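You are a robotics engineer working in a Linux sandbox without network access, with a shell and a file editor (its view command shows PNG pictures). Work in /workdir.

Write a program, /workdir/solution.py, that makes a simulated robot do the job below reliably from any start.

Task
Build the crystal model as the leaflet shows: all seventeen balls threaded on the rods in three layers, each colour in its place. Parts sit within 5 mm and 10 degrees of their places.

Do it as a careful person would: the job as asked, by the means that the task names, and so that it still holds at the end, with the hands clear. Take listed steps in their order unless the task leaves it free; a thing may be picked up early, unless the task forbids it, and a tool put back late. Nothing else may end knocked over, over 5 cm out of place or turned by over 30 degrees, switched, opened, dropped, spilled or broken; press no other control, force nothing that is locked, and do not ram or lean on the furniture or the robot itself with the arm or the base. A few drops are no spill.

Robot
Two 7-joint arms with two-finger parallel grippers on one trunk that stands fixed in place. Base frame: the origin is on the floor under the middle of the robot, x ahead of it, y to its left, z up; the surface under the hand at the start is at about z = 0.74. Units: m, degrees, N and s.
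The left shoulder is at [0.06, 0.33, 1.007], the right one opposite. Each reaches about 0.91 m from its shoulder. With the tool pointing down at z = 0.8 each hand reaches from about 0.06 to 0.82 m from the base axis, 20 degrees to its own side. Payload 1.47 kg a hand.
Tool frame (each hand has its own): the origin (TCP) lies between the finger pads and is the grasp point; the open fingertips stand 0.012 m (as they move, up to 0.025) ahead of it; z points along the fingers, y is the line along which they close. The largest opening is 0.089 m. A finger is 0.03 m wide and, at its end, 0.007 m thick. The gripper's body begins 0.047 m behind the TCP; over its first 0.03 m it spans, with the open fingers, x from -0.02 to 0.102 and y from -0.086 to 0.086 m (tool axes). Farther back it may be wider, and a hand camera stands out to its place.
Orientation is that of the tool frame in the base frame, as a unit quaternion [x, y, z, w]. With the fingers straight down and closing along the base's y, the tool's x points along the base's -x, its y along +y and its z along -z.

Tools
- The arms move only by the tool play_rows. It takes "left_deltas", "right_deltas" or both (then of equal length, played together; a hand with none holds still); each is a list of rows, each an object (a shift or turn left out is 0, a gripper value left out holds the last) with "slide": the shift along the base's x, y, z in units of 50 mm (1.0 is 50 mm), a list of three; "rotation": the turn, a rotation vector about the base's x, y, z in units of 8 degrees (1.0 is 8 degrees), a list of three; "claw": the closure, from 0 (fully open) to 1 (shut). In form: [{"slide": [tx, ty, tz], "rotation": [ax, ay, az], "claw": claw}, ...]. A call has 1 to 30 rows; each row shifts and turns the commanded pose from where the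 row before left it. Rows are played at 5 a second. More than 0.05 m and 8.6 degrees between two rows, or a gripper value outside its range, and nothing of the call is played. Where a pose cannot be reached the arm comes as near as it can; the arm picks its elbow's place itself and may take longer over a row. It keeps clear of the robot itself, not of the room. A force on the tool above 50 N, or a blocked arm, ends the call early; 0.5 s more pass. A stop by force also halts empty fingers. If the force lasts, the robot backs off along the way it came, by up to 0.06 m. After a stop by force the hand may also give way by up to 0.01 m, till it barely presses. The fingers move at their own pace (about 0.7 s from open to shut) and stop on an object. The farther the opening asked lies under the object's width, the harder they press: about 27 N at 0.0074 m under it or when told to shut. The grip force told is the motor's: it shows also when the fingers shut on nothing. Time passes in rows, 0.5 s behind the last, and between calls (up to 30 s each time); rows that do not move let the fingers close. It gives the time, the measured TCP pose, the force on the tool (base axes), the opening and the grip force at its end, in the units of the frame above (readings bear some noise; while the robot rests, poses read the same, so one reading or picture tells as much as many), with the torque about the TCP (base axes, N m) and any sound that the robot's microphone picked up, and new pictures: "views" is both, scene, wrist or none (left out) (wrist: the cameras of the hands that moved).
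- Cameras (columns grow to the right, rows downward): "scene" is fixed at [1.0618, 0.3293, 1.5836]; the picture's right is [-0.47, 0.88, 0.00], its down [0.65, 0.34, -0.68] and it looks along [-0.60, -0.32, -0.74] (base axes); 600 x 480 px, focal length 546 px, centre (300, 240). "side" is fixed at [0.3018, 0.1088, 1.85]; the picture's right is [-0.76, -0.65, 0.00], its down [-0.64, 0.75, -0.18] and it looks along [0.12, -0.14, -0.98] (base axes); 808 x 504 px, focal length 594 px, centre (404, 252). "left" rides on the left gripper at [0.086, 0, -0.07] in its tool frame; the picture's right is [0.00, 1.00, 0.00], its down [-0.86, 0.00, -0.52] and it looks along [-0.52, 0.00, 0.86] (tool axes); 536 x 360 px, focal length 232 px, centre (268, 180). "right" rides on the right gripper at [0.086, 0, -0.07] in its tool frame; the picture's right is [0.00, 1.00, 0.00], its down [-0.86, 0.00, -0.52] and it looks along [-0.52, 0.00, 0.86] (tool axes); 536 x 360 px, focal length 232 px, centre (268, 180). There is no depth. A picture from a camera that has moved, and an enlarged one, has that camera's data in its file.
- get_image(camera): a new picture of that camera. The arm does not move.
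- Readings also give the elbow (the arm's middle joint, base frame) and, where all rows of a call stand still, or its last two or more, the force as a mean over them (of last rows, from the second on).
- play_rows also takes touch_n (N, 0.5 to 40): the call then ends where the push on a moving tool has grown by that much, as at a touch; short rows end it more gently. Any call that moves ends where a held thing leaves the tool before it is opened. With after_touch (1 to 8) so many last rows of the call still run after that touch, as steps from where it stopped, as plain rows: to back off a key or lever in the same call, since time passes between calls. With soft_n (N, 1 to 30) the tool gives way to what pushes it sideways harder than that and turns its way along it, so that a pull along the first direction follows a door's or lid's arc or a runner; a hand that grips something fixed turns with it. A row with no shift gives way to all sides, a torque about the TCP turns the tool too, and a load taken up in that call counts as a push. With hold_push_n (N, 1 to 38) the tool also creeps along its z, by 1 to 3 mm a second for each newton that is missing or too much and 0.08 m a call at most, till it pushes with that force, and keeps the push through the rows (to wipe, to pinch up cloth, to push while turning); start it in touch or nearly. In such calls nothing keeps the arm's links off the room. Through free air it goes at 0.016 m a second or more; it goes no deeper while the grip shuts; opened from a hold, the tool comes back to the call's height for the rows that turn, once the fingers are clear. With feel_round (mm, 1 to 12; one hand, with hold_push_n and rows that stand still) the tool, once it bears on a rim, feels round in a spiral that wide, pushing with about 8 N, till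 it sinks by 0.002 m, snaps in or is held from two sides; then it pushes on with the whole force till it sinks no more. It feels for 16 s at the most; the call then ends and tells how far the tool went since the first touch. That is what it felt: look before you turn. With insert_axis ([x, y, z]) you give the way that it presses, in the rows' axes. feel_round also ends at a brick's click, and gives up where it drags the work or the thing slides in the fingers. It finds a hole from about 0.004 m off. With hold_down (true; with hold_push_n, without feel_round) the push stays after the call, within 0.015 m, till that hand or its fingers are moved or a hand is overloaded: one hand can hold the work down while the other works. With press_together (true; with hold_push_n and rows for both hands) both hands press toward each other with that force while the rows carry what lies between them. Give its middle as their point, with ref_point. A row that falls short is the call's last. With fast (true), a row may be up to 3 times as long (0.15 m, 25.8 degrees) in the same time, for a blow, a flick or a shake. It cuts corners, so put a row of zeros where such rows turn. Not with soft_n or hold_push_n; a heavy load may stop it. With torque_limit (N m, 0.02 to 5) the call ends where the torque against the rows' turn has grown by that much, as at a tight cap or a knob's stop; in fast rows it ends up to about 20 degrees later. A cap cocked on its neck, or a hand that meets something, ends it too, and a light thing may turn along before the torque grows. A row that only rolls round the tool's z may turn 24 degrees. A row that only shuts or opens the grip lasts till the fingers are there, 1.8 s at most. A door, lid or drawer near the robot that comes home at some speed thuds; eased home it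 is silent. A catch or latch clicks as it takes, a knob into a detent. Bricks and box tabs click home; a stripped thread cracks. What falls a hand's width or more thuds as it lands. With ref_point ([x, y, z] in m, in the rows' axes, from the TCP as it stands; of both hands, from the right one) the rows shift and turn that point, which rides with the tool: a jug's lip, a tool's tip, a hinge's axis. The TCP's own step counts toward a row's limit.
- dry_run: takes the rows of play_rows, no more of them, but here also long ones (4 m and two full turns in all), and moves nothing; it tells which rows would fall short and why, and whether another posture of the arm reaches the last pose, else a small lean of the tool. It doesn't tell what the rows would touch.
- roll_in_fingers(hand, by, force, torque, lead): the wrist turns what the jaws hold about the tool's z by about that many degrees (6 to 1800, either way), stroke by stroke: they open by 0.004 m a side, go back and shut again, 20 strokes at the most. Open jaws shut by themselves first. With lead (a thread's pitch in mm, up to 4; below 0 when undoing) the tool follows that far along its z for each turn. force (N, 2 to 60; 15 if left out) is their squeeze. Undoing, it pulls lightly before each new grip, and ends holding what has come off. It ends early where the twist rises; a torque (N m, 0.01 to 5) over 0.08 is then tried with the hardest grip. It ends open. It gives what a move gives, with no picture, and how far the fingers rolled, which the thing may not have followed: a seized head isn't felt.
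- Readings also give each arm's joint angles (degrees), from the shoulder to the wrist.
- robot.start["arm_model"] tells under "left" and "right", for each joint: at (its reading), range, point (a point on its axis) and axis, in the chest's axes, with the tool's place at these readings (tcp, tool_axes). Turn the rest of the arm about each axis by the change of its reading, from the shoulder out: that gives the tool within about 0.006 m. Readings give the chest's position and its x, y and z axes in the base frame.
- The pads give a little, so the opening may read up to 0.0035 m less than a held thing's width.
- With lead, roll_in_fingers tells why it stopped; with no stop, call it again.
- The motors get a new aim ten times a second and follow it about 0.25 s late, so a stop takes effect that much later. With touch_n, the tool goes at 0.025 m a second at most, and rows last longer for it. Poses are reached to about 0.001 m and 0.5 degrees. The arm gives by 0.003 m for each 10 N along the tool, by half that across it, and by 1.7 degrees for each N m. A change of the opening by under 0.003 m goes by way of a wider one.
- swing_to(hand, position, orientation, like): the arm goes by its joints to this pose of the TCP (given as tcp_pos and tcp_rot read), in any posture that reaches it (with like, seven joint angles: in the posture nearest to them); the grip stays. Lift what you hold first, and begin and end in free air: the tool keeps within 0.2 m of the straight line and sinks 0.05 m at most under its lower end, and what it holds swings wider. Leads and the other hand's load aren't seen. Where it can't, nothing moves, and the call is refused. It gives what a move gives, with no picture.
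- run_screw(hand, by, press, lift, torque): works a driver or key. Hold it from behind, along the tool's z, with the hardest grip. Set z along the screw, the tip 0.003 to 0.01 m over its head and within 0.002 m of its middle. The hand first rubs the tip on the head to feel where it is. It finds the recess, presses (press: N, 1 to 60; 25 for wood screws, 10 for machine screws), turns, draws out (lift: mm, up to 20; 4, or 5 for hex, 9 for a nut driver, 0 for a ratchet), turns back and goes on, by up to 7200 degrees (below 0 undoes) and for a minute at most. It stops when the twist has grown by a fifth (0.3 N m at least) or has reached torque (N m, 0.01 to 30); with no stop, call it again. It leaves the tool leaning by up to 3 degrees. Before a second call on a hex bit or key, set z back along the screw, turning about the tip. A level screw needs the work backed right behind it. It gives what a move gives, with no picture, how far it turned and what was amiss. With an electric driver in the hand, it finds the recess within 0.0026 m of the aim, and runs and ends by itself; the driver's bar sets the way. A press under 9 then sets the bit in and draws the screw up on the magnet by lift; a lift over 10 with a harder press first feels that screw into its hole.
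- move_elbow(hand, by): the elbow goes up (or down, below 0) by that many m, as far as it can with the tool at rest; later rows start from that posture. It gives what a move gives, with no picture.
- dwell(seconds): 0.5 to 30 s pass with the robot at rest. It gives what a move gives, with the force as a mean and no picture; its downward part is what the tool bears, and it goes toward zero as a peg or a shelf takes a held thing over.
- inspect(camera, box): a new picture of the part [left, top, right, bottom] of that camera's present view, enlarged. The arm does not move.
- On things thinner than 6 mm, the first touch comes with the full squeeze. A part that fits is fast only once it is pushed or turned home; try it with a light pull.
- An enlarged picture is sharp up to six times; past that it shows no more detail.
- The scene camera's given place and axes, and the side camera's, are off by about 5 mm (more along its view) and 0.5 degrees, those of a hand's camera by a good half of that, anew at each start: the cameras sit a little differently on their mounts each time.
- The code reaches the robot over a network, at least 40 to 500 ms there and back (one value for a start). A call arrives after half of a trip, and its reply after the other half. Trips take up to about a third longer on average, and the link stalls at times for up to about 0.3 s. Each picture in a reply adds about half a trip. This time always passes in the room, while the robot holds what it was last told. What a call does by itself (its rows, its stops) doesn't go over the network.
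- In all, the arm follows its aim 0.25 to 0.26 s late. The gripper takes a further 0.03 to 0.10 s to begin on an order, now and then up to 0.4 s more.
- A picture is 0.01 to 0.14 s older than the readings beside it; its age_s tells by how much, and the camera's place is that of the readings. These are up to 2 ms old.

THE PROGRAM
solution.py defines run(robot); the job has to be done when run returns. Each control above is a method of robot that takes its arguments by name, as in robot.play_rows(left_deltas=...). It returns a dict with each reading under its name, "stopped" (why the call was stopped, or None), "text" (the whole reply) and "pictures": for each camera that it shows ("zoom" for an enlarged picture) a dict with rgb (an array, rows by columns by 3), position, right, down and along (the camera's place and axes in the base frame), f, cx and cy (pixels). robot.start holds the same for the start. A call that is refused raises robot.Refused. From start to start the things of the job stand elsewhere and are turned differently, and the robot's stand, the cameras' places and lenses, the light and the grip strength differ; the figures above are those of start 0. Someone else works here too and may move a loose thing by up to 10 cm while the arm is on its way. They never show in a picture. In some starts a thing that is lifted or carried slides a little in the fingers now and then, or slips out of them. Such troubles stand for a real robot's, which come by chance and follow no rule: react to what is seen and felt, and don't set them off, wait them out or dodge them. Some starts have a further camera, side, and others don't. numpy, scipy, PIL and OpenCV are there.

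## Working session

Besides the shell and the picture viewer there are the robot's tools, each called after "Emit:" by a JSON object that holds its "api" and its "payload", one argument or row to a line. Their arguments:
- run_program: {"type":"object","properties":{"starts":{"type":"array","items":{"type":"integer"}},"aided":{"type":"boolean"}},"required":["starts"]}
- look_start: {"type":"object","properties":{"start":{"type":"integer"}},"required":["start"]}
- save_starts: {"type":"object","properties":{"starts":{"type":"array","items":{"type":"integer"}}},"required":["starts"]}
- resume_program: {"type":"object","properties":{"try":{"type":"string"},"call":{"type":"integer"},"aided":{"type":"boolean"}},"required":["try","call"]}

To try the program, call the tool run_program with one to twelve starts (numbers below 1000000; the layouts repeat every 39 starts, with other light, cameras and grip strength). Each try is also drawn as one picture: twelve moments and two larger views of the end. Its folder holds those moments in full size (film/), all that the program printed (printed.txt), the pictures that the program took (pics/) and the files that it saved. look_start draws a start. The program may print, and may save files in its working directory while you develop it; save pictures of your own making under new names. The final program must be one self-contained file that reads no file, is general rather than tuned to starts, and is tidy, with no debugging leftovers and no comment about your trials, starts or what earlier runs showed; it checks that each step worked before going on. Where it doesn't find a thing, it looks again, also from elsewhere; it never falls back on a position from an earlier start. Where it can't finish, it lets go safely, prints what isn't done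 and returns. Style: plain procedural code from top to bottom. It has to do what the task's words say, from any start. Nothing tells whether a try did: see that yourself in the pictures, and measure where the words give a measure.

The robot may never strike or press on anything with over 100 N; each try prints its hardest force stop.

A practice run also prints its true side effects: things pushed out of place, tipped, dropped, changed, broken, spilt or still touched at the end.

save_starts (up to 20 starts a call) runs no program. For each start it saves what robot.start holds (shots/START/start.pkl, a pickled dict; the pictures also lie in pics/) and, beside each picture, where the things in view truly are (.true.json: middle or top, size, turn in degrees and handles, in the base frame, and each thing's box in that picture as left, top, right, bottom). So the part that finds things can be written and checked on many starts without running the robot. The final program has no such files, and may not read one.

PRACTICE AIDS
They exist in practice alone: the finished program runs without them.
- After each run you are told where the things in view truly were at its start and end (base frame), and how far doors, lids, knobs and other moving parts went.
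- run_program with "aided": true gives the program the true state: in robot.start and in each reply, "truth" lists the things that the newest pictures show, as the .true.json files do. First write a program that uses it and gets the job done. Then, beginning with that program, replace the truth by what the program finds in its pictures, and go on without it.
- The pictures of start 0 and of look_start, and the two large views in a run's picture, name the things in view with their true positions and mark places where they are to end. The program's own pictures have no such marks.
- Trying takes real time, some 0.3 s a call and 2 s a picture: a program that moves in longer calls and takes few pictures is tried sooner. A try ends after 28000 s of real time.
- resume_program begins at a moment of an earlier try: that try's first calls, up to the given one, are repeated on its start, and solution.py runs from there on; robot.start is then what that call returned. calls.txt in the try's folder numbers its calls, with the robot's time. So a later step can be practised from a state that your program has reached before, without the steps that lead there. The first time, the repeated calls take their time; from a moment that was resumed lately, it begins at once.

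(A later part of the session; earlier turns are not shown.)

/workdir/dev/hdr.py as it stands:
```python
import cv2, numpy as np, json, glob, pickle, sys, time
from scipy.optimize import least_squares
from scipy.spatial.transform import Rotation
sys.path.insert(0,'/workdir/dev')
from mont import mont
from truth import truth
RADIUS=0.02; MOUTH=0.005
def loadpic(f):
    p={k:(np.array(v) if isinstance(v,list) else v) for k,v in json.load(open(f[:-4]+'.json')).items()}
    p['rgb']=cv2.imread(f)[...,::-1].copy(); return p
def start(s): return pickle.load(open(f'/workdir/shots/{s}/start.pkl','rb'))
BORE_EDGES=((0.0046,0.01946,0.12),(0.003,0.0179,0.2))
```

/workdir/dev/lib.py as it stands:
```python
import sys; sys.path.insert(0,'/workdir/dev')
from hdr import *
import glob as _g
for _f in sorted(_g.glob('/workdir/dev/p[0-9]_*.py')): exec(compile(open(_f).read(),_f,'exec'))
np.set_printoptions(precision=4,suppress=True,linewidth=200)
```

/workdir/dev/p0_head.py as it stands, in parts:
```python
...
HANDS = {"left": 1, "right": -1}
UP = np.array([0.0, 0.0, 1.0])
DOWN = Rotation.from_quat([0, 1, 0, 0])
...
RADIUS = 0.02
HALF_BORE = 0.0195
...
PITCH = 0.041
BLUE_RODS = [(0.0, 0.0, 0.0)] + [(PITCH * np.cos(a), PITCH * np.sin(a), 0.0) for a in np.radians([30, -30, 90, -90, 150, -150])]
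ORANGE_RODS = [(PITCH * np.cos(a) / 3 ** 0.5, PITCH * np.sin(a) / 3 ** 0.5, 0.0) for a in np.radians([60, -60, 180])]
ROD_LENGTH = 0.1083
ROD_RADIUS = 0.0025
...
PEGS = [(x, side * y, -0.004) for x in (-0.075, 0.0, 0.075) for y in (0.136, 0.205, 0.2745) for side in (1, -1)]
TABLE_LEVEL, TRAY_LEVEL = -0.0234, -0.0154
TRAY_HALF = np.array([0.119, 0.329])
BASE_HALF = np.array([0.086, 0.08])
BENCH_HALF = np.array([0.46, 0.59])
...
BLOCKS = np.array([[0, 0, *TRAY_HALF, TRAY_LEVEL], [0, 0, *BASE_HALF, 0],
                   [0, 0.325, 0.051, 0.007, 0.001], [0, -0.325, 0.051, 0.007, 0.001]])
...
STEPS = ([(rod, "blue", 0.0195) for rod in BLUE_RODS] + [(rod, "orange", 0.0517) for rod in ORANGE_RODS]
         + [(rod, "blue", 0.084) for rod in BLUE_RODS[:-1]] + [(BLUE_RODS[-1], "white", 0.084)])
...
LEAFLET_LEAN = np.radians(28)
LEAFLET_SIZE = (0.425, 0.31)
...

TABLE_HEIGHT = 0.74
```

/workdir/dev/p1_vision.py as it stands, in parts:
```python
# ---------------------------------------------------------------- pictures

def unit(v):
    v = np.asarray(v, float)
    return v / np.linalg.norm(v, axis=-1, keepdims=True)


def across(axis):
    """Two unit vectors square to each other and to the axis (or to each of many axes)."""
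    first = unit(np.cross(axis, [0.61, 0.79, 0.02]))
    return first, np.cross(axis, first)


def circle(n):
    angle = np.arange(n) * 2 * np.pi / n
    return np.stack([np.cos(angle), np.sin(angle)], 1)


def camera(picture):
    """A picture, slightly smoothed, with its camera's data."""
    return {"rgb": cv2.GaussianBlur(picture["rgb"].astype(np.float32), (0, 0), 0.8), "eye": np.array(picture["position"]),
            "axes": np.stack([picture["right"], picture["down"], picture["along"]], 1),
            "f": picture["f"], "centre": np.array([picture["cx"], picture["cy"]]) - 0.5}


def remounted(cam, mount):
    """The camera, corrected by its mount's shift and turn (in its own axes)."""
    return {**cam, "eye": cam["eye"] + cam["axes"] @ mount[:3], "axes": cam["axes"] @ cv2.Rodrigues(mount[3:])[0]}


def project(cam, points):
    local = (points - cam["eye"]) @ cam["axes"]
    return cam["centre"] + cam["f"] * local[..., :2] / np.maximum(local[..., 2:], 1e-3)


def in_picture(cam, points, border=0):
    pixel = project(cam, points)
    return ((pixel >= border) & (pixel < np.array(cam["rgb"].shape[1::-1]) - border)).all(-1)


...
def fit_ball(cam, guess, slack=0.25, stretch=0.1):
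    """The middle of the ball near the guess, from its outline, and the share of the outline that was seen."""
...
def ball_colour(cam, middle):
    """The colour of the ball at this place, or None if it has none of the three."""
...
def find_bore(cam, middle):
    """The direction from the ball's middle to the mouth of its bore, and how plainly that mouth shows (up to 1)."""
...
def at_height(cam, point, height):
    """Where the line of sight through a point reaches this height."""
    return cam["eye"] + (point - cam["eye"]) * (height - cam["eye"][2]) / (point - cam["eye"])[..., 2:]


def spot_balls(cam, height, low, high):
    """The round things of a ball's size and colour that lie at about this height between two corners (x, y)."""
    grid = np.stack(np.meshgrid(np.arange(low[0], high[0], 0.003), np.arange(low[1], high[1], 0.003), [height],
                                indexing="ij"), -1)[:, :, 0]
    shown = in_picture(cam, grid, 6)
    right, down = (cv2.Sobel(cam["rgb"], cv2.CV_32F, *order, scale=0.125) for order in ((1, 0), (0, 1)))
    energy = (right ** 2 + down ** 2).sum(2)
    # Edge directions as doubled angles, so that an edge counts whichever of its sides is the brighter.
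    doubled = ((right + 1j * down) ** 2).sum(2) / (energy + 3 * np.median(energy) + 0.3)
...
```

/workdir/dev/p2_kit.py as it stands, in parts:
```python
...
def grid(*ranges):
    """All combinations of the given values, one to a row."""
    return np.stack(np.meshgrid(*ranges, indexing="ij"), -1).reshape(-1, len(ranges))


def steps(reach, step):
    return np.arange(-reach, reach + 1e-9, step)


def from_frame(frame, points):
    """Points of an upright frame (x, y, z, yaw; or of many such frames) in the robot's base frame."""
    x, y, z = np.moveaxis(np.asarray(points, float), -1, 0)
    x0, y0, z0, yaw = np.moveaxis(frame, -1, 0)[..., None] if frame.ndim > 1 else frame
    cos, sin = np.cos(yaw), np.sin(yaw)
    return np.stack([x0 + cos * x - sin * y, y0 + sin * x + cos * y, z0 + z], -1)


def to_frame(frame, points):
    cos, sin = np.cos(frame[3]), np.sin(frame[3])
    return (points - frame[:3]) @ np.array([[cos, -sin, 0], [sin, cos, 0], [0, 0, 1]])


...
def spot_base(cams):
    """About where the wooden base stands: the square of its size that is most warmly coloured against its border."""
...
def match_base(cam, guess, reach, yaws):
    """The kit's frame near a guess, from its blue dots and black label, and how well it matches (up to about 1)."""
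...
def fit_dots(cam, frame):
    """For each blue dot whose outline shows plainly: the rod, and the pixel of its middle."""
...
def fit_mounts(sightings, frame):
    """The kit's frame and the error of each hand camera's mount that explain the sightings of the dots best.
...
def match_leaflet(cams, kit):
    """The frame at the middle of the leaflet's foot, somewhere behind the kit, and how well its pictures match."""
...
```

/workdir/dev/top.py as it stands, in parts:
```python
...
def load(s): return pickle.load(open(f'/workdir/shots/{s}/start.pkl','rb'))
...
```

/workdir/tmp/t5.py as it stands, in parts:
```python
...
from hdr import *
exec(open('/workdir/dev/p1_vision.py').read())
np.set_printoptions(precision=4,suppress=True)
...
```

View /workdir/tmp/a.png

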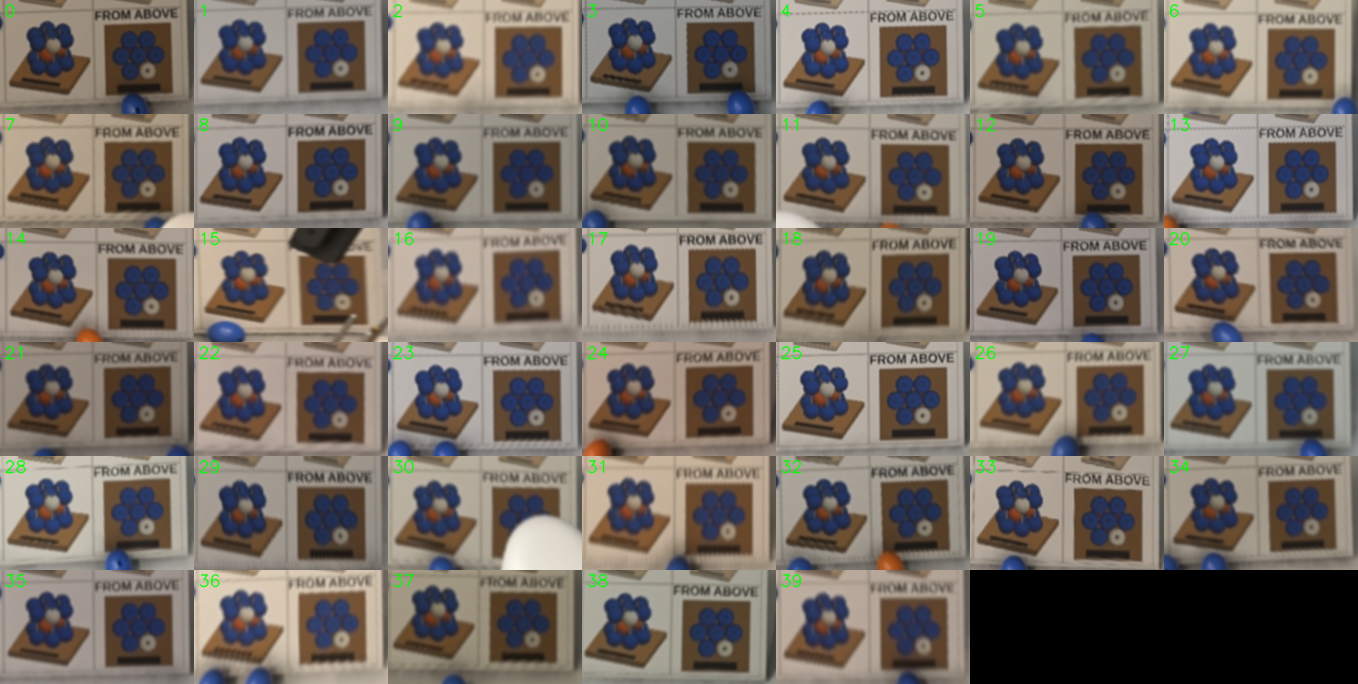

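```bash
cd /workdir; python3 - <<'E'
s=open('/workdir/dev/p0_head.py').read()
s=s.replace('''TABLE_HEIGHT = 0.74
''','''TABLE_HEIGHT = 0.74

# The hand: its openings, where its fingertips end, and how far past a ball's middle they may reach.
WIDE, AROUND_BALL, LET_GO, HOLDING, SQUEEZE = 0.0887, 0.054, 0.05, 0.035, 0.028
FINGERTIP = 0.0235
GRIP_DEPTHS = (0.014, 0.011, 0.008)
GRIP_PITCHES = np.radians([-36, -24, -12, 0, 12, 24, 33, 45])
ELBOW_ROOM = 0.14

HOVER = 0.05
OVER_ROD = 0.012
LEAST_INSERTION, FULL_INSERTION = 0.0055, 0.012
FREE_SPEED, CARRY_SPEED, TURN_SPEED = 0.22, 0.13, np.radians(38)
ROW_TIME = 0.2


class Stuck(Exception):
    """The job can't be carried on; the message says why."""
''')
open('/workdir/dev/p0_head.py','w').write(s.rstrip('\n')+'\n\n\n')
s=open('/workdir/dev/p1_vision.py').read()
a=s.index('def spot_balls(')
s=s[:a]+'''def spot_balls(cam, places, allowed):
    """The round things of a ball's size and colour at the allowed ones of a grid of places: middle, colour, sureness."""
    shown = allowed & in_picture(cam, places, 6)
    if not shown.any():
        return []
    right, down = (cv2.Sobel(cam["rgb"], cv2.CV_32F, *order, scale=0.125) for order in ((1, 0), (0, 1)))
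    energy = (right ** 2 + down ** 2).sum(2)
    # Edge directions as doubled angles, so that an edge counts whichever of its sides is the brighter.
    doubled = ((right + 1j * down) ** 2).sum(2) / (energy + 3 * np.median(energy) + 0.3)
    middles = places[shown]
    pixels, first, second = (
        (project(cam, middles + RADIUS * side) @ [1, 1j]).astype(np.complex64)
        for side in (0, *across(unit(middles - cam["eye"]))))
    first, second = first - pixels, second - pixels
    total = np.zeros(len(middles), np.float32)
    for cos, sin in circle(24).tolist():
        spot = pixels + cos * first + sin * second + (0.5 + 0.5j)
        tangent = (cos * second - sin * first) ** 2
        edge = doubled[spot.imag.astype(int).clip(0, len(doubled) - 1), spot.real.astype(int).clip(0, doubled.shape[1] - 1)]
        total -= (edge * tangent.conj()).real / np.abs(tangent)
    roundness = np.zeros(shown.shape, np.float32)
    roundness[shown] = total / 24
    balls = []
    for row, column in np.argwhere((roundness > 0.35) & (roundness == cv2.dilate(roundness, np.ones((15, 15))))):
        colour = ball_colour(cam, places[row, column])
        if colour:
            middle, share = fit_ball(cam, places[row, column], 0.12, 0.05)
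            balls.append((middle, colour, share * roundness[row, column]))
    return balls
'''
open('/workdir/dev/p1_vision.py','w').write(s)
E
cat > dev/p3_arm.py <<'E'


# ---------------------------------------------------------------- the arms and the room around them

def describe_arm(start, hand):
    """An arm's joints in the base frame, and its camera in the tool frame."""
    model, chest = start["arm_model"][hand], np.array(start["chest axes"])
    tool = Rotation.from_quat(start[hand + "_tcp_rot"]).as_matrix()
    cam = camera(start["pictures"][hand])
    return SimpleNamespace(
        side=HANDS[hand], at=np.radians(model["at"]), range=np.radians(model["range"]), axes=unit(model["axis"] @ chest),
        points=model["point"] @ chest + start["chest position"], tcp=model["tcp"] @ chest + start["chest position"],
        tool=(model["tool_axes"] @ chest).T, mount=np.zeros(6), parked=False,
        cam={**cam, "eye": (cam["eye"] - start[hand + "_tcp_pos"]) @ tool, "axes": tool.T @ cam["axes"]})


def rotation(poses):
    """The tool's orientation in a pose, or in each of many."""
    return Rotation.from_rotvec(poses[..., 3:] * [1, 1, 0]) * Rotation.from_rotvec(poses[..., 3:] * UP) * DOWN


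def shifted(poses, shift):
    return poses + np.append(shift, np.zeros(3))


def poses_holding(attitudes, offsets, place):
    """The poses with these leans and yaws (the last three columns) in which a point of the tool is at this place."""
    poses = np.column_stack([np.zeros((len(attitudes), 3)), attitudes[:, -3:]])
    poses[:, :3] = place - rotation(poses).apply(offsets)
    return poses


def easy_yaw(arm, place):
    """The yaw at which the last joint is in the middle of its range: the camera faces away from the shoulder."""
    x, y = place[:2] - arm.points[0, :2]
    return np.arctan2(y, x) + np.pi


def pitched(yaws, pitches):
    """The leans and yaws of a tool that is pitched about its closing line, its camera raised."""
    return np.column_stack([-pitches * np.sin(yaws), pitches * np.cos(yaws), yaws])


def yaws_at(arm, place):
    return easy_yaw(arm, place) + np.radians(steps(150, 10))


def joints_of(job, hand):
    return np.radians(job.reading[hand + "_joint angles"])


def pose_of(job, hand):
    arm, place = job.arms[hand], np.array(job.reading[hand + "_tcp_pos"])
    turn = Rotation.from_quat(job.reading[hand + "_tcp_rot"]) * DOWN.inv()
    yaw = 2 * np.arctan2(*turn.as_quat()[2:])
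    lean = (turn * Rotation.from_rotvec(-yaw * UP)).as_rotvec()
    near = easy_yaw(arm, place) - arm.axes[6] @ arm.tool[:, 2] * joints_of(job, hand)[6]
    return np.array([*place, *lean[:2], near + (yaw - near + np.pi) % (2 * np.pi) - np.pi])


def stretch(arm, poses):
    """About how far the wrist is from the shoulder in each pose; the arm is straight at 0.65."""
    fingers = rotation(poses).apply(UP)
    offset = poses[:, :3] - 0.247 * fingers - arm.points[0]
    along = (offset * fingers).sum(1)
    return np.hypot(along, np.linalg.norm(offset - along[:, None] * fingers, axis=1) - 0.076)


def links(arm, joints):
    """The places and axes of the joints at these angles, then the place and axes of the tool."""
    points, axes, turn, shift = [], [], np.eye(3), np.zeros(3)
    for point, axis, angle in zip(arm.points, arm.axes, joints - arm.at):
        points.append(turn @ point + shift)
        axes.append(turn @ axis)
        step = cv2.Rodrigues(axis * angle)[0]
        shift, turn = shift + turn @ (point - step @ point), turn @ step
    return np.array(points), np.array(axes), turn @ arm.tcp + shift, turn @ arm.tool


def follow(arm, joints, poses):
    """Foresees an arm that takes the least joint motion: at each pose its angles, its joints' places and its miss."""
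    for pose, turn in zip(poses, rotation(poses).as_matrix()):
        for _ in range(3):
            points, axes, tcp, tool = links(arm, joints)
            miss = np.append(pose[:3] - tcp, cv2.Rodrigues(turn @ tool.T)[0])
            if np.linalg.norm(miss) < 0.003:
                break
            jacobian = np.vstack([np.cross(axes, tcp - points).T, axes.T])
            joints = joints + jacobian.T @ np.linalg.solve(jacobian @ jacobian.T + 1e-5 * np.eye(6), miss)
        yield joints, points, np.linalg.norm(miss)


def slack(job, arm, joints, points):
    """How far a posture is from its bounds: joint stops, a straight arm or wrist, and the side of the bench."""
    edge = max(arm.side * job.kit[1] + BENCH_HALF[1], abs(arm.points[0, 1]) + ELBOW_ROOM + 0.005)
    return np.concatenate([
        joints - arm.range[:, 0] - 0.07, arm.range[:, 1] - joints - 0.07, [abs(joints[3]) - 0.25, abs(joints[5]) - 0.2],
        5 * np.array([edge - ELBOW_ROOM - arm.side * points[3, 1], edge - 0.08 - arm.side * points[4, 1],
                      arm.side * points[3, 1] - 0.1, points[3, 2] - arm.points[0, 2] - 0.05])])


def elbow_swing(job, hand, poses):
    """The postures by which the elbow must first swing so that the arm can follow the poses; None if none will do."""
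    arm, joints = job.arms[hand], joints_of(job, hand)
    bounds = np.minimum(0, slack(job, arm, joints, links(arm, joints)[0]) - 0.02)
    swings = {-1: [joints], 1: [joints]}
    for way in (0, 1, -1, 1, -1, 1, -1, 1, -1):
        if way:
            posture, points, _ = list(follow(arm, swings[way][-1] + 0.4 * way * np.eye(7)[2], poses[[0, 0]]))[-1]
            if (slack(job, arm, posture, points) < bounds).any():
                continue
            swings[way].append(posture)
        swing = swings[way] if way else [joints]
        if all(miss < 0.01 and (slack(job, arm, posture, points) >= bounds).all()
               for posture, points, miss in follow(arm, swing[-1], poses)):
            return swing[1:]
    return None


def hand_spheres(*widths):
    """The hand at these openings, as spheres in the tool frame (x, y, z, radius)."""
    pad = [(x, 0.0035, FINGERTIP - 0.003, 0.0037) for x in steps(0.013, 0.0065)]
    pad += [(x, 0.0035, z, 0.0037) for x in (-0.0125, 0.0125) for z in (0.013, 0.005, -0.004, -0.012)]
    finger = pad + [(0, 0.007, z, 0.008) for z in (0.009, 0, -0.01)] + [(0, 0.012, -0.026, 0.017), (0, 0.033, -0.048, 0.02)]
    fingers = [(x, side * (width / 2 + y), z, r) for x, y, z, r in finger for side in (1, -1) for width in widths]
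    body = [(0, 0.025, -0.075, 0.036), (0, -0.025, -0.075, 0.036), (0, 0, -0.12, 0.052), (0, 0, -0.18, 0.05),
            (0, 0, -0.25, 0.07), (-0.04, 0, -0.1, 0.027), (0.091, 0, -0.082, 0.029), (0.06, 0, -0.108, 0.02)]
    return np.array(fingers + body)


def leaflet_gap(job, points):
    x, y, z = np.moveaxis(to_frame(job.leaflet, points), -1, 0)
    before = np.maximum(z * np.sin(LEAFLET_LEAN) - x * np.cos(LEAFLET_LEAN), z - LEAFLET_SIZE[1] * np.cos(LEAFLET_LEAN))
    return np.hypot(np.maximum(before, 0), np.maximum(np.abs(y) - LEAFLET_SIZE[0] / 2, 0))


def clearance(job, poses, spheres, balls):
    """How far the spheres stay from the bench, kit, leaflet, model and these balls, at each pose of the tool.

    Everything counts as reaching down to the floor, so the way straight up from a clear pose is clear too.
    """
    points = poses[:, None, :3] + spheres[:, :3] @ rotation(poses).as_matrix().transpose(0, 2, 1)
    x, y, z = np.ascontiguousarray(np.moveaxis(to_frame(job.kit, points), -1, 0), np.float32)
    gaps = np.minimum(np.minimum(z - TABLE_LEVEL, BENCH_HALF[1] + 0.02 - np.abs(y)), leaflet_gap(job, points)).astype(np.float32)
    solids = [(*block, 0) for block in BLOCKS.tolist()] + [(px, py, 0, 0, pz, ROD_RADIUS) for px, py, pz in PEGS]
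    solids += [(px, py, 0, 0, ROD_LENGTH - 0.001, ROD_RADIUS) for px, py, _ in BLUE_RODS + ORANGE_RODS]
    solids += [(px, py, 0, 0, level, RADIUS) for (px, py, _), _, level in job.built]
    solids += [(px, py, 0, 0, pz, RADIUS) for px, py, pz in (to_frame(job.kit, ball.middle).tolist() for ball in balls)]
    low, high = np.array([x.min(), y.min(), z.min()]) - 0.08, np.array([x.max(), y.max()]) + 0.08
    for px, py, length, width, top, radius in solids:
        if px + length > low[0] and py + width > low[1] and top > low[2] and px - length < high[0] and py - width < high[1]:
            squared = sum(np.maximum(d, 0) ** 2 for d in (np.abs(x - float(px)) - length, np.abs(y - float(py)) - width, z - top))
            gaps = np.minimum(gaps, np.sqrt(squared) - radius)
    return (gaps - spheres[:, 3]).min(1)


def parking_place(job, hand):
    arm = job.arms[hand]
    aside = max(abs(arm.points[0, 1]), arm.side * job.kit[1] + TRAY_HALF[1] + 0.05)
    return np.array([0.39, arm.side * aside, TABLE_HEIGHT + 0.2])


def strain(job, hand, poses):
    """What it costs the arm to get from where it is to each pose; endless if out of reach or near the other hand."""
    arm, now = job.arms[hand], pose_of(job, hand)
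    other, = (name for name in HANDS if name != hand)
    reach = stretch(arm, poses)
    apart = np.linalg.norm(poses[:, :2] - parking_place(job, other)[:2], axis=1)
    cost = (10 * np.maximum(reach - 0.6, 0) + 0.3 * np.linalg.norm(poses[:, :3] - now[:3], axis=1)
            + 0.1 * np.abs(poses[:, 5] - now[5]) + 0.01 * (poses[:, 5] - easy_yaw(arm, poses[:, :3].mean(0))) ** 4
            + 0.5 * arm.parked)
    return np.where((reach > 0.2) & (reach < 0.638) & (apart > 0.28), cost, np.inf)


def paced(poses, speed):
    """Poses along a path, one to a row, so that the tool starts and stops softly and keeps to its speeds."""
    moves = np.diff(poses, axis=0)
    times = np.maximum(np.linalg.norm(moves[:, :3], axis=1) / speed, np.linalg.norm(moves[:, 3:], axis=1) / TURN_SPEED)
    times = np.append(0, np.cumsum(times + 1e-9))
    shares = np.ones(int(times[-1] / ROW_TIME) + 2)
    shares[[0, -1]] = 0.5
    moments = np.append(0, np.cumsum(shares)) / shares.sum() * times[-1]
    return np.column_stack([np.interp(moments, times, values) for values in poses.T])


def route(job, start, goal, spheres):
    """A path between two poses in free air: straight as seen from above, and raised over what lies between."""
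    count = int(max(np.linalg.norm(goal[:2] - start[:2]) / 0.015, np.linalg.norm(goal[3:] - start[3:]) / 0.1)) + 2
    poses = np.linspace(start, goal, count)
    margin = np.minimum(0.022, clearance(job, poses[[0, -1]], spheres, job.balls).min() + 0.004 * (count - 2)) - 0.001
    for _ in range(14):
        lack = margin - clearance(job, poses, spheres, job.balls)
        if lack.max() <= 0:
            break
        poses[:, 2] += np.where(lack > 0, np.maximum(lack, 0.008), 0)
    index = np.arange(count)
    poses[:, 2] = (poses[:, 2] - 0.012 * np.maximum(np.abs(index[:, None] - index) - 1, 0)).max(1)
    return np.vstack([start, poses, goal])


# ---------------------------------------------------------------- moving

def opening(job, hand):
    return job.reading[hand + "_gripper_width"]


def play(job, hand, poses, width=None, rest=0, **options):
    """Leads the tool from the first pose through the others, then lets it rest some rows. False if it was stopped."""
    turns = (rotation(poses[1:]) * rotation(poses[:-1]).inv()).as_rotvec(degrees=True)
    rows = [{"slide": (slide / 0.05).tolist(), "rotation": (turn / 8).tolist()}
            for slide, turn in zip(np.diff(poses[:, :3], axis=0), turns)] + [{}] * rest
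    if width is not None:
        rows[0] = {**rows[0], "claw": 1 - width / WIDE}
    for first in range(0, len(rows), 30):
        job.reading = job.robot.play_rows(**{hand + "_deltas": rows[first:first + 30]}, **options)
        if job.reading["stopped"]:
            return False
    return True


def set_fingers(job, hand, width):
    job.reading = job.robot.play_rows(**{hand + "_deltas": [{"claw": 1 - width / WIDE}]})


def glide(job, hand, goal, speed=CARRY_SPEED, **options):
    return play(job, hand, paced(np.array([pose_of(job, hand), goal]), speed), **options)


def rise(job, hand, height, **options):
    return glide(job, hand, shifted(pose_of(job, hand), height * UP), **options)


def settle(job, hand, goal, tolerance):
    """Takes up the arm's play, till the TCP stands sideways within the tolerance of the goal."""
    for _ in range(4):
        now = pose_of(job, hand)
        if np.linalg.norm(goal[:2] - now[:2]) < tolerance:
            break
        play(job, hand, np.array([now, goal]))


def go_to_best(job, hand, poses, costs, width=None, load=None, then_down=0.0):
    """Takes the hand to the cheapest pose that the arm can get to, and sink from. Gives its index, or None.

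    The fingers take the width on the way; load is the middle of the ball that they hold, in the tool frame.
    """
    start = pose_of(job, hand)
    spheres = hand_spheres(opening(job, hand), width or opening(job, hand))
    if load is not None:
        spheres = np.vstack([spheres, [*load, RADIUS]])
    costs = np.array(costs)
    for _ in range(12):
        best = np.argmin(costs)
        if np.isinf(costs[best]):
            break
        path = paced(route(job, start, poses[best], spheres), FREE_SPEED if load is None else CARRY_SPEED)
        swing = elbow_swing(job, hand, np.vstack([path, shifted(poses[best], -then_down * UP)]))
        if swing is not None:
            for posture in swing:
                job.reading = job.robot.swing_to(hand=hand, position=start[:3].tolist(), like=np.degrees(posture).tolist(),
                                                 orientation=rotation(start).as_quat().tolist())
            job.arms[hand].parked = False
            path[0] = pose_of(job, hand) if swing else start
            arrived = play(job, hand, path, width, rest=1)
            return best if arrived and np.linalg.norm(pose_of(job, hand)[:3] - poses[best, :3]) < 0.015 else None
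        costs[np.linalg.norm((poses - poses[best]) * [5, 5, 5, 2, 2, 1], axis=1) < 0.3] = np.inf
    return None


def park(job, hand):
    """Takes a hand back to its own side, out of the way."""
    arm, place = job.arms[hand], parking_place(job, hand)
    if not arm.parked:
        yaws = easy_yaw(arm, place) + np.radians(steps(120, 30))
        poses = poses_holding(pitched(yaws, 0 * yaws), np.zeros(3), place)
        arm.parked = go_to_best(job, hand, poses, strain(job, hand, poses)) is not None


def make_room_for(job, hand):
    for other in HANDS:
        if other != hand:
            park(job, other)
E
cat > dev/p4_look.py <<'E'


# ---------------------------------------------------------------- looking

def hand_camera(job, hand):
    """Where a hand's camera is now, without a new picture."""
    cam, pose = job.arms[hand].cam, pose_of(job, hand)
    tool = rotation(pose).as_matrix()
    return {**cam, "eye": pose[:3] + tool @ cam["eye"], "axes": tool @ cam["axes"]}


def take_picture(job, name):
    cam = camera(job.robot.get_image(camera=name)["pictures"][name])
    return remounted(cam, job.arms[name].mount) if name in HANDS else cam


def take_close_up(job, hand, place, reach):
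    """An enlarged picture of what lies within reach of a place; its camera is not corrected for the mount."""
    cam = remounted(hand_camera(job, hand), job.arms[hand].mount)
    size = np.array(cam["rgb"].shape[1::-1])
    half = size * min(0.5, reach * cam["f"] / ((place - cam["eye"]) @ cam["axes"][:, 2]) / size[1])
    middle = np.clip(project(cam, place), half, size - half)
    box = np.rint([*(middle - half), *(middle + half)]).astype(int).tolist()
    return camera(job.robot.inspect(camera=hand, box=box)["pictures"]["zoom"])


def view_options(job, hand, place, distance, aim=(0, -0.1), turn=None, steepness=0.7):
    """Poses from which a hand's camera looks down at a place, and their costs.

    Wished for are the distance, the place's spot in the picture (tangents), and a turn from the easy yaw.
    """
    arm = job.arms[hand]
    yaws, pitches, distances = grid(yaws_at(arm, place), np.radians([0, 15, 30, 45]), distance + np.arange(4) * 0.03).T
    sight = arm.cam["axes"] @ unit([*aim, 1])
    poses = poses_holding(pitched(yaws, pitches), arm.cam["eye"] + distances[:, None] * sight, place)
    costs = strain(job, hand, poses) + 0.4 * pitches + 4 * (distances - distance)
    if turn is not None:
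        costs += np.abs(yaws - easy_yaw(arm, place) - turn)
    good = (rotation(poses).apply(sight)[:, 2] < -steepness) & (clearance(job, poses, hand_spheres(WIDE), job.balls) > 0.025)
    return poses, np.where(good, costs, np.inf)


def go_to_view(job, hands, place, distance, **wishes):
    """Takes the handiest of these hands to where it sees the place, and gives its name; None if none gets there."""
    options = {hand: view_options(job, hand, place, distance, **wishes) for hand in hands}
    for hand in sorted(hands, key=lambda name: options[name][1].min()):
        if np.isfinite(options[hand][1].min()):
            make_room_for(job, hand)
            if go_to_best(job, hand, *options[hand], width=WIDE) is not None:
                return hand
    return None


def resting_level(local):
    """The level of a ball's middle where it rests at these places of the kit's frame."""
    on_base = (np.abs(local[..., :2]) < BASE_HALF + 0.003).all(-1)
    on_tray = (np.abs(local[..., :2]) < TRAY_HALF + 0.006).all(-1)
    return HALF_BORE + np.select([on_base, on_tray], [0, TRAY_LEVEL], TABLE_LEVEL)


def resting_place(job, cam, point):
    """Where a ball that is seen in the direction of this point rests: on the base, the tray or the table."""
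    for level in (0, TRAY_LEVEL, TABLE_LEVEL):
        place = at_height(cam, point, job.kit[2] + level + HALF_BORE)
        if resting_level(to_frame(job.kit, place)) >= level + HALF_BORE:
            break
    return place


def note_balls(job, cam, around=None, reach=0.6):
    """Enters the loose balls that a picture shows around a place in the job's list, and gives their entries."""
    middle = np.zeros(2) if around is None else to_frame(job.kit, around)[:2]
    rows, columns = (np.arange(max(at - reach, -half), min(at + reach, half), 0.003) for at, half in zip(middle, BENCH_HALF))
    local = grid(rows, columns, [0]).reshape(len(rows), len(columns), 3)
    local[..., 2] = resting_level(local)
    places = from_frame(job.kit, local)
    allowed = (leaflet_gap(job, places) > 0.008) & (np.linalg.norm(local[..., :2], axis=-1) > PITCH + 0.015)
    seen = []
    for point, colour, sure in spot_balls(cam, places, allowed):
        place = resting_place(job, cam, point)
        doubt = 0.025 * np.linalg.norm(place - cam["eye"])
        if sure < (0.3 if colour == "white" else 0.25):
            continue
        ball = min(job.balls, key=lambda known: np.linalg.norm(known.middle - place), default=None)
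        if ball is None or np.linalg.norm(ball.middle - place) > 0.03:
            ball = new_ball(job, place, colour)
        if doubt < ball.doubt or np.linalg.norm(ball.middle - place) > doubt + ball.doubt:
            ball.middle, ball.colour, ball.doubt = place, colour, doubt
        ball.sure = max(ball.sure, sure)
        seen.append(ball)
    return seen


def new_ball(job, middle, colour):
    """A new entry in the list of loose balls. Its bore is taken as upright till it has been looked at closely."""
    job.balls.append(SimpleNamespace(number=next(job.numbers), middle=middle, colour=colour, doubt=np.inf, sure=0.0,
                                     bore=UP, blind=[], tries=0))
    return job.balls[-1]


def look_at_ball(job, hand, ball):
    """Finds a ball under the hand anew, with its bore and its neighbours. False if it isn't there."""
    cam = take_picture(job, hand)
    ball.doubt = np.inf
    if ball not in note_balls(job, cam, ball.middle, 0.15):
        job.balls.remove(ball)
        return False
    bore, plainness = find_bore(cam, ball.middle)
    if plainness < 0.7:
        cam = remounted(take_close_up(job, hand, ball.middle, 1.6 * RADIUS), job.arms[hand].mount)
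        ball.middle = resting_place(job, cam, fit_ball(cam, ball.middle, 0.15, 0.06)[0])
        bore, plainness = find_bore(cam, ball.middle)
    facing = unit(cam["eye"] - ball.middle)
    if plainness > 0.55:
        ball.bore, ball.blind = bore, []
    elif ball.bore is None or abs(ball.bore @ facing) > 0.45:
        ball.bore = None
        ball.blind.append(facing)
    return True


def look_in_hand(job, hand, offset):
    """The held ball's middle and bore in the tool frame, and its colour; None if the hand is empty."""
    if opening(job, hand) < HOLDING:
        return None
    arm, pose = job.arms[hand], pose_of(job, hand)
    cam = take_close_up(job, hand, pose[:3] + rotation(pose).apply(offset), 1.6 * RADIUS)
    cam = remounted({**cam, "eye": arm.cam["eye"], "axes": arm.cam["axes"]}, arm.mount)
    middle, share = fit_ball(cam, offset, 0.4, 0.12)
    bore, plainness = find_bore(cam, middle)
    return SimpleNamespace(offset=middle if share > 0.25 else offset, colour=ball_colour(cam, middle),
                           bore=-np.sign(bore[2]) * bore if share > 0.25 and plainness > 0.55 else None)


def survey_kit(job):
    """Finds the rods exactly, and how each hand's camera sits on its mount, from looks at the dots from all round."""
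    sightings = []
    for hand in sorted(HANDS, key=lambda name: HANDS[name] * job.kit[1]):
        way = np.sign(pose_of(job, hand)[5] - easy_yaw(job.arms[hand], job.kit))
        for turn, distance, aim in ((2.2, 0.4, (0, -0.1)), (1.3, 0.26, (0.3, -0.25)), (0.3, 0.4, (-0.3, 0)),
                                    (-0.5, 0.26, (0, 0.1)), (-1.3, 0.4, (0.3, -0.4)), (-2.2, 0.26, (-0.3, -0.1))):
            if not go_to_view(job, [hand], job.kit[:3], distance, aim=aim, turn=way * turn):
                continue
            known = bool(sightings)
            cam = take_close_up(job, hand, job.kit[:3], 0.07 if known else 0.12)
            frame, score = match_base(remounted(cam, job.arms[hand].mount), job.kit,
                                      *((0.018, 0.07) if known else (0.039, np.pi)))
            dots = fit_dots(remounted(cam, job.arms[hand].mount), frame)
            if score > 0.4 and len(dots) >= 4:
                sightings.append((hand, cam, dots))
                job.kit, mounts, miss = fit_mounts(sightings, frame)
                for name, mount in mounts.items():
                    job.arms[name].mount = mount
    return all(sum(name == hand for name, _, _ in sightings) >= 3 for hand in HANDS) and miss < 1


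def survey_leaflet(job):
    """Finds where the leaflet stands, so that the hands keep clear of it."""
    for aside, turn in ((0, None), (0.08, 1.5), (-0.08, -1.5), (0, 0)):
        place = from_frame(job.leaflet, [0.07, aside, 0.09])
        hand = go_to_view(job, HANDS, place, 0.38, aim=(0, -0.35), turn=turn, steepness=0.5)
        if hand:
            cam = take_picture(job, hand)
            frame, score = match_leaflet([cam], job.kit)
            if score > 0.45:
                job.leaflet = frame
                note_balls(job, cam)
                return True
    return False


def search(job, colour):
    """Looks over the bench till a loose ball of this colour shows: from afar, then closer by and from other sides."""
    def found():
        return any(ball.colour == colour for ball in job.balls)

    for name in job.fixed_cameras:
        note_balls(job, take_picture(job, name))
    for distance, turn, rows, columns in ((0.33, None, (-0.17, 0.1), (-0.4, -0.14, 0.14, 0.4)),
                                          (0.25, 0.0, (-0.3, -0.05, 0.16), steps(0.44, 0.22))):
        for x, y in sorted(grid(rows, columns).tolist(), key=lambda place: place[1]):
            if found():
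                return
            place = from_frame(job.kit, [x, y, TABLE_LEVEL])
            hand = go_to_view(job, HANDS, place, distance, turn=turn)
            if hand:
                note_balls(job, take_picture(job, hand), place, 0.35)
    if not found():
        raise Stuck(f"no loose {colour} ball is to be seen")
E
cat > dev/p5_task.py <<'E'


# ---------------------------------------------------------------- planning

def grip_offsets(pitches, depths):
    """Where a ball's middle is to lie in the tool frame: near the fingertips, and toward their lower corners."""
    return np.column_stack([np.clip(-0.011 * pitches, -0.006, 0.006), 0 * pitches, FINGERTIP - depths])


def upright_attitudes(yaws, bore):
    """For each yaw, the lean that stands a bore of the tool frame upright."""
    tipped = rotation(np.column_stack([np.zeros((len(yaws), 5)), yaws])).apply(bore)
    leans = np.cross(tipped, UP) / np.sinc(np.arccos(tipped[:, 2:].clip(-1, 1)) / np.pi)
    return np.column_stack([leans[:, :2], yaws])


def thread_options(job, hand, rod, offset, bore, yaws=None):
    """Poses that hold a ball upright on a rod's tip, how far the fingers let it sink from each, and their costs."""
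    arm, place = job.arms[hand], from_frame(job.kit, rod) + (ROD_LENGTH + HALF_BORE) * UP
    poses = poses_holding(upright_attitudes(yaws_at(arm, place) if yaws is None else yaws, bore), offset, place)
    insertions = np.minimum(clearance(job, poses, hand_spheres(2 * RADIUS, LET_GO), []) - 0.001, FULL_INSERTION)
    costs = strain(job, hand, shifted(poses, OVER_ROD * UP)) + 80 * np.maximum(0.009 - insertions, 0)
    return poses, insertions, np.where((insertions > LEAST_INSERTION) & (-bore[2] > 0.75), costs, np.inf)


def thread_costs(job, rod):
    """For each hand, what it costs to thread a ball that is held at each pitch and depth."""
    tables = {}
    for hand in HANDS:
        tables[hand] = np.full((len(GRIP_PITCHES), len(GRIP_DEPTHS)), np.inf)
        for row, column in np.ndindex(tables[hand].shape):
            pitch = GRIP_PITCHES[row]
            if -0.3 < pitch < 0.6:
                offset = grip_offsets(np.array([pitch]), GRIP_DEPTHS[column])[0]
                _, insertions, costs = thread_options(job, hand, rod, offset, np.array([np.sin(pitch), 0, -np.cos(pitch)]))
                tables[hand][row, column] = np.where(insertions > LEAST_INSERTION + 0.001, costs, np.inf).min()
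        tables[hand] -= 0.5 * job.arms[hand].parked
    return tables


def grasp_options(job, hand, ball, table):
    """Poses in which a hand can take a ball, the ball's middle in the tool frame at each, and their costs.

    The table tells what threading then costs; a ball that is held unfit for that has to be put down once more.
    """
    arm = job.arms[hand]
    yaws, pitches, column = grid(yaws_at(arm, ball.middle), GRIP_PITCHES, range(len(GRIP_DEPTHS))).T
    column = column.astype(int)
    depths = np.take(GRIP_DEPTHS, column)
    offsets = grip_offsets(pitches, depths)
    poses = poses_holding(pitched(yaws, pitches), offsets, ball.middle)
    costs = strain(job, hand, shifted(poses, HOVER * UP)) + 0.7 * np.abs(pitches) + 50 * (max(GRIP_DEPTHS) - depths)
    if ball.bore is None:
        sights = unit(rotation(poses).apply(arm.cam["eye"] - offsets) + HOVER * UP)
        costs += 3 + sum(8 * np.maximum(sights @ blind - 0.7, 0) for blind in ball.blind)
    else:
        bores = rotation(poses).inv().apply(ball.bore)
        bores *= -np.sign(bores[:, 2:])
        pitch, roll = np.arctan2(bores[:, 0], -bores[:, 2]), np.abs(np.arcsin(bores[:, 1]))
        direct = table[np.abs(pitch[:, None] - GRIP_PITCHES).argmin(1), column] + np.where(roll < 0.2, 3 * roll, np.inf)
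        left_over = np.hypot(np.maximum(np.abs(pitch - 0.1) - 0.6, 0), np.maximum(roll - 0.1, 0))
        costs += np.minimum(direct, 2.5 + 3 * left_over)
    near = np.isfinite(costs)
    if near.any():
        gaps = clearance(job, poses[near], hand_spheres(AROUND_BALL), [other for other in job.balls if other is not ball])
        costs[near] += np.where(gaps > -0.004, 3 * np.maximum(1 - gaps / 0.005, 0) ** 2 + 8 * (gaps < 0), np.inf)
    return poses, offsets, costs + ball.tries + 2 * max(0.6 - ball.sure, 0)


def choose_ball(job, balls, tables):
    """The ball that is easiest to take, the hand for it, and what that costs."""
    def nearness(ball):
        return min(np.linalg.norm(ball.middle - pose_of(job, hand)[:3]) + job.arms[hand].parked for hand in HANDS)

    best = None, None, np.inf
    for ball in sorted(balls, key=nearness):
        for hand in HANDS:
            cost = grasp_options(job, hand, ball, tables[hand])[2].min()
            if cost < best[2]:
                best = ball, hand, cost
        if best[2] < 0.9:
            break
    return best


def free_places(job, hand):
    """Flat places on and before the tray where a hand may put a ball down for the hand nearest the rods, best first."""
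    local = np.vstack([grid([-0.0375, 0.0375], [-0.24, -0.17, 0.17, 0.24], [0]), grid([-0.17, -0.22], steps(0.35, 0.05), [0])])
    local[:, 2] = resting_level(local)
    places = from_frame(job.kit, local)
    room = np.min([np.linalg.norm(places - ball.middle, axis=1) for ball in job.balls] + [np.full(len(places), 0.12)], axis=0)
    shoulder = min((arm.points[0, :2] for arm in job.arms.values()), key=lambda point: np.linalg.norm(point - job.kit[:2]))
    costs = (2 * np.abs(np.linalg.norm(places[:, :2] - shoulder, axis=1) - 0.48) - 12 * room
             + 0.5 * np.linalg.norm(places - pose_of(job, hand)[:3], axis=1)
             + 4 * np.maximum(np.linalg.norm(places[:, :2] - job.arms[hand].points[0, :2], axis=1) - 0.58, 0))
    return [places[index] for index in np.argsort(costs) if room[index] > 0.06]


# ---------------------------------------------------------------- handling

def pick_up(job, hand, ball, table):
    """Looks at a ball closely, takes it and lifts it. Gives how it lies in the hand, or None if it wasn't taken."""
    make_room_for(job, hand)
    ball.tries += 1
    seen_from = None
    for _ in range(4):
        poses, offsets, costs = grasp_options(job, hand, ball, table)
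        if seen_from is not None:
            same = np.linalg.norm(poses[:, 3:] - seen_from[3:], axis=1) < 0.1
            best = np.argmin(costs - 0.4 * same)
            if same[best] and costs[best] < np.inf and np.linalg.norm(poses[best, :2] - seen_from[:2]) < 0.03:
                break
        best = go_to_best(job, hand, shifted(poses, HOVER * UP), costs, AROUND_BALL, then_down=HOVER)
        if best is None or not look_at_ball(job, hand, ball):
            return None
        seen_from = poses[best]
    else:
        return None
    grasp = poses[best]
    if np.linalg.norm(grasp[:2] - pose_of(job, hand)[:2]) > 0.005:
        glide(job, hand, shifted(grasp, HOVER * UP))
    if not (glide(job, hand, shifted(grasp, 0.01 * UP), 0.025, touch_n=5) and glide(job, hand, grasp, 0.02, touch_n=5)):
        glide(job, hand, shifted(grasp, HOVER * UP))
        return None
    settle(job, hand, grasp, 0.0008)
    set_fingers(job, hand, SQUEEZE)
    if not HOLDING < opening(job, hand) < 2 * RADIUS + 0.003:
        set_fingers(job, hand, AROUND_BALL)
        rise(job, hand, HOVER)
        return None
    job.balls.remove(ball)
    rise(job, hand, HOVER)
    return look_in_hand(job, hand, offsets[best])


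def put_down(job, hand, held):
    """Sets the held ball down on a free place, with its bore as nearly upright as the hand can lean."""
    arm = job.arms[hand]
    for place in free_places(job, hand)[:6]:
        upright = upright_attitudes(yaws_at(arm, place), -UP if held.bore is None else held.bore)
        tilt = np.linalg.norm(upright[0, :2])
        leans = np.unique(np.minimum(tilt, np.radians([0, 10, 20, 28, 35, 45])))
        attitudes = np.vstack([upright * [lean / (tilt + 1e-9), lean / (tilt + 1e-9), 1] for lean in leans])
        poses = poses_holding(attitudes, held.offset, place)
        costs = strain(job, hand, shifted(poses, HOVER * UP)) + 5 * (tilt - np.linalg.norm(poses[:, 3:5], axis=1))
        costs[clearance(job, poses, hand_spheres(2 * RADIUS, LET_GO), job.balls) < 0.0015] = np.inf
        best = go_to_best(job, hand, shifted(poses, HOVER * UP), costs, load=held.offset, then_down=HOVER)
        if opening(job, hand) < HOLDING:
            return
        if best is None:
            continue
        if not glide(job, hand, shifted(poses[best], 0.008 * UP), 0.025, touch_n=5):
            new_ball(job, place, None)
            glide(job, hand, shifted(poses[best], HOVER * UP))
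            continue
        glide(job, hand, shifted(poses[best], -0.004 * UP), 0.006, touch_n=3)
        pose = pose_of(job, hand)
        set_fingers(job, hand, LET_GO)
        rise(job, hand, HOVER)
        ball = new_ball(job, pose[:3] + rotation(pose).apply(held.offset), held.colour)
        ball.sure, ball.bore = 1.0, None if held.bore is None else rotation(pose).apply(held.bore)
        return
    raise Stuck("there is no free place to put a ball down")


def thread(job, hand, rod, held):
    """Carries the held ball over a rod and lets it go once the rod is well in its bore. False if it wasn't."""
    poses, _, costs = thread_options(job, hand, rod, held.offset, held.bore)
    best = go_to_best(job, hand, shifted(poses, OVER_ROD * UP), costs, load=held.offset, then_down=2 * OVER_ROD)
    if best is None:
        return False
    yaw = poses[best, 5:]
    for shift in [(0, 0), (0, 0), *(0.0015 * circle(5))]:
        seen = look_in_hand(job, hand, held.offset)
        if seen is None:
            return False
        held.offset, held.bore = seen.offset, seen.bore
        if held.bore is None:
            return False
        (tip,), (insertion,), (cost,) = thread_options(job, hand, rod, held.offset, held.bore, yaw)
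        if np.isinf(cost):
            return False
        tip = shifted(tip, [*shift, 0])
        if np.linalg.norm((pose_of(job, hand) - tip) * [1, 1, 0, 0.1, 0.1, 0]) > 0.005:
            glide(job, hand, shifted(tip, OVER_ROD * UP))
        if glide(job, hand, shifted(tip, 0.003 * UP), 0.02, touch_n=5):
            settle(job, hand, shifted(tip, 0.002 * UP), 0.0006)
            glide(job, hand, shifted(tip, -insertion * UP), 0.01, touch_n=6)
            if tip[2] - pose_of(job, hand)[2] > 0.004 and opening(job, hand) > HOLDING:
                set_fingers(job, hand, LET_GO)
                rise(job, hand, HOVER)
                return True
        rise(job, hand, tip[2] + OVER_ROD - pose_of(job, hand)[2], speed=0.05)
    return False


def is_seated(job, hand, step):
    rod, colour, level = step
    cam = remounted(take_close_up(job, hand, job.kit[:3] + 0.06 * UP, 0.1), job.arms[hand].mount)
    return True


def place_ball(job, step):
    """One attempt at a step of the leaflet: fetches a ball of its colour and threads it, or gets it ready for that."""
    rod, colour, _ = step
    if not any(ball.colour == colour for ball in job.balls):
        search(job, colour)
    tables = thread_costs(job, rod)
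    wanted = [ball for ball in job.balls if ball.colour == colour]
    ball, hand, cost = choose_ball(job, wanted, tables)
    if cost > 8:
        in_the_way = [other for other in job.balls if other.colour != colour
                      and any(np.linalg.norm(other.middle - one.middle) < 0.065 for one in wanted)]
        ball, hand, cost = min((ball, hand, cost), choose_ball(job, in_the_way, tables), key=lambda choice: choice[2])
    if ball is None:
        job.balls = [other for other in job.balls if other.colour != colour]
        return False
    held = pick_up(job, hand, ball, tables[hand])
    if held is None:
        return False
    job.held = held
    if held.colour == colour and held.bore is not None and thread(job, hand, rod, held):
        return is_seated(job, hand, step)
    if opening(job, hand) > HOLDING:
        put_down(job, hand, held)
    return False


def find_kit(job):
    cams = [camera(picture) for picture in job.robot.start["pictures"].values()]
    place, score = spot_base(cams)
    job.kit = np.append(place, 0)
    job.leaflet, score = match_leaflet(cams, job.kit)
    job.leaflet[0] -= 0.03
    if not survey_kit(job):
        raise Stuck("the rods were not found")
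    if not survey_leaflet(job):
        raise Stuck("the leaflet was not found")
    for name in job.fixed_cameras:
        note_balls(job, take_picture(job, name))


def run(robot):
    start = robot.start
    job = SimpleNamespace(robot=robot, reading=start, arms={hand: describe_arm(start, hand) for hand in HANDS},
                          fixed_cameras=[name for name in start["pictures"] if name not in HANDS],
                          kit=None, leaflet=None, balls=[], built=[], numbers=iter(range(10 ** 6)))
    try:
        find_kit(job)
        for step in STEPS:
            if not any(place_ball(job, step) for _ in range(12)):
                raise Stuck("a ball could not be threaded")
            job.built.append(step)
    except (Stuck, robot.Refused) as trouble:
        print(f"Not done: {len(STEPS) - len(job.built)} balls are not in place, because {trouble}.")
    for hand in HANDS:
        park(job, hand)
E
python3 -c "exec(open('/workdir/dev/lib.py').read())"; grep -n '"tool_axes"\|tool_axes' -r tmp/t6.py | head -2; python3 - <<'E'
import pickle
s=pickle.load(open('/workdir/shots/24/start.pkl','rb')); print(s.keys()); print(s['arm_model']['left']); print(s['chest axes'],s['chest position'])
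E
```

```text
6:    pts=np.array(model['point']+[model['tcp']],float); ax=np.array(model['axis'],float); M=np.array(model['tool_axes'],float).T
dict_keys(['stopped', 'text', 'time', 'left_tcp_pos', 'left_tcp_rot', 'left_ft_force', 'left_moment', 'left_gripper_width', 'left_grasp_force', 'left_joint angles', 'left_elbow', 'right_tcp_pos', 'right_tcp_rot', 'right_ft_force', 'right_moment', 'right_gripper_width', 'right_grasp_force', 'right_joint angles', 'right_elbow', 'chest position', 'chest axes', 'pictures', 'arm_model'])
{'at': [-88.57, -23.27, 57.91, 110.78, 19.73, 82.54, 144.48], 'range': [[-175.0, 175.0], [-116.0, 118.0], [-175.0, 175.0], [-3.0, 181.0], [-175.0, 175.0], [-95.0, 178.0], [-175.0, 175.0]], 'point': [[0.06, 0.33, 0.0], [0.06, 0.33, 0.0], [0.0571, 0.2143, 0.2692], [0.1022, 0.2388, 0.2802], [0.4014, 0.4205, 0.3081], [0.4014, 0.4205, 0.3081], [0.4633, 0.4647, 0.2111]], 'axis': [[0.0, 0.0, -1.0], [-0.9997, 0.0249, 0.0], [0.0098, 0.3949, -0.9187], [-0.5116, 0.7913, 0.3347], [-0.8067, -0.5765, 0.1298], [-0.5814, 0.8136, 0.0], [-0.0001, 0.0, 1.0]], 'slides': [False, False, False, False, False, False, False], 'tcp': [0.4633, 0.4647, 0.0613], 'tool_axes': [[-1.0, -0.0005, -0.0001], [-0.0005, 1.0, 0.0], [0.0001, 0.0, -1.0]]}
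[[1.0, 0.0004, 0.0], [-0.0004, 1.0, 0.0], [0.0, 0.0, 1.0]] [-0.0001, 0.0001, 1.007]
```

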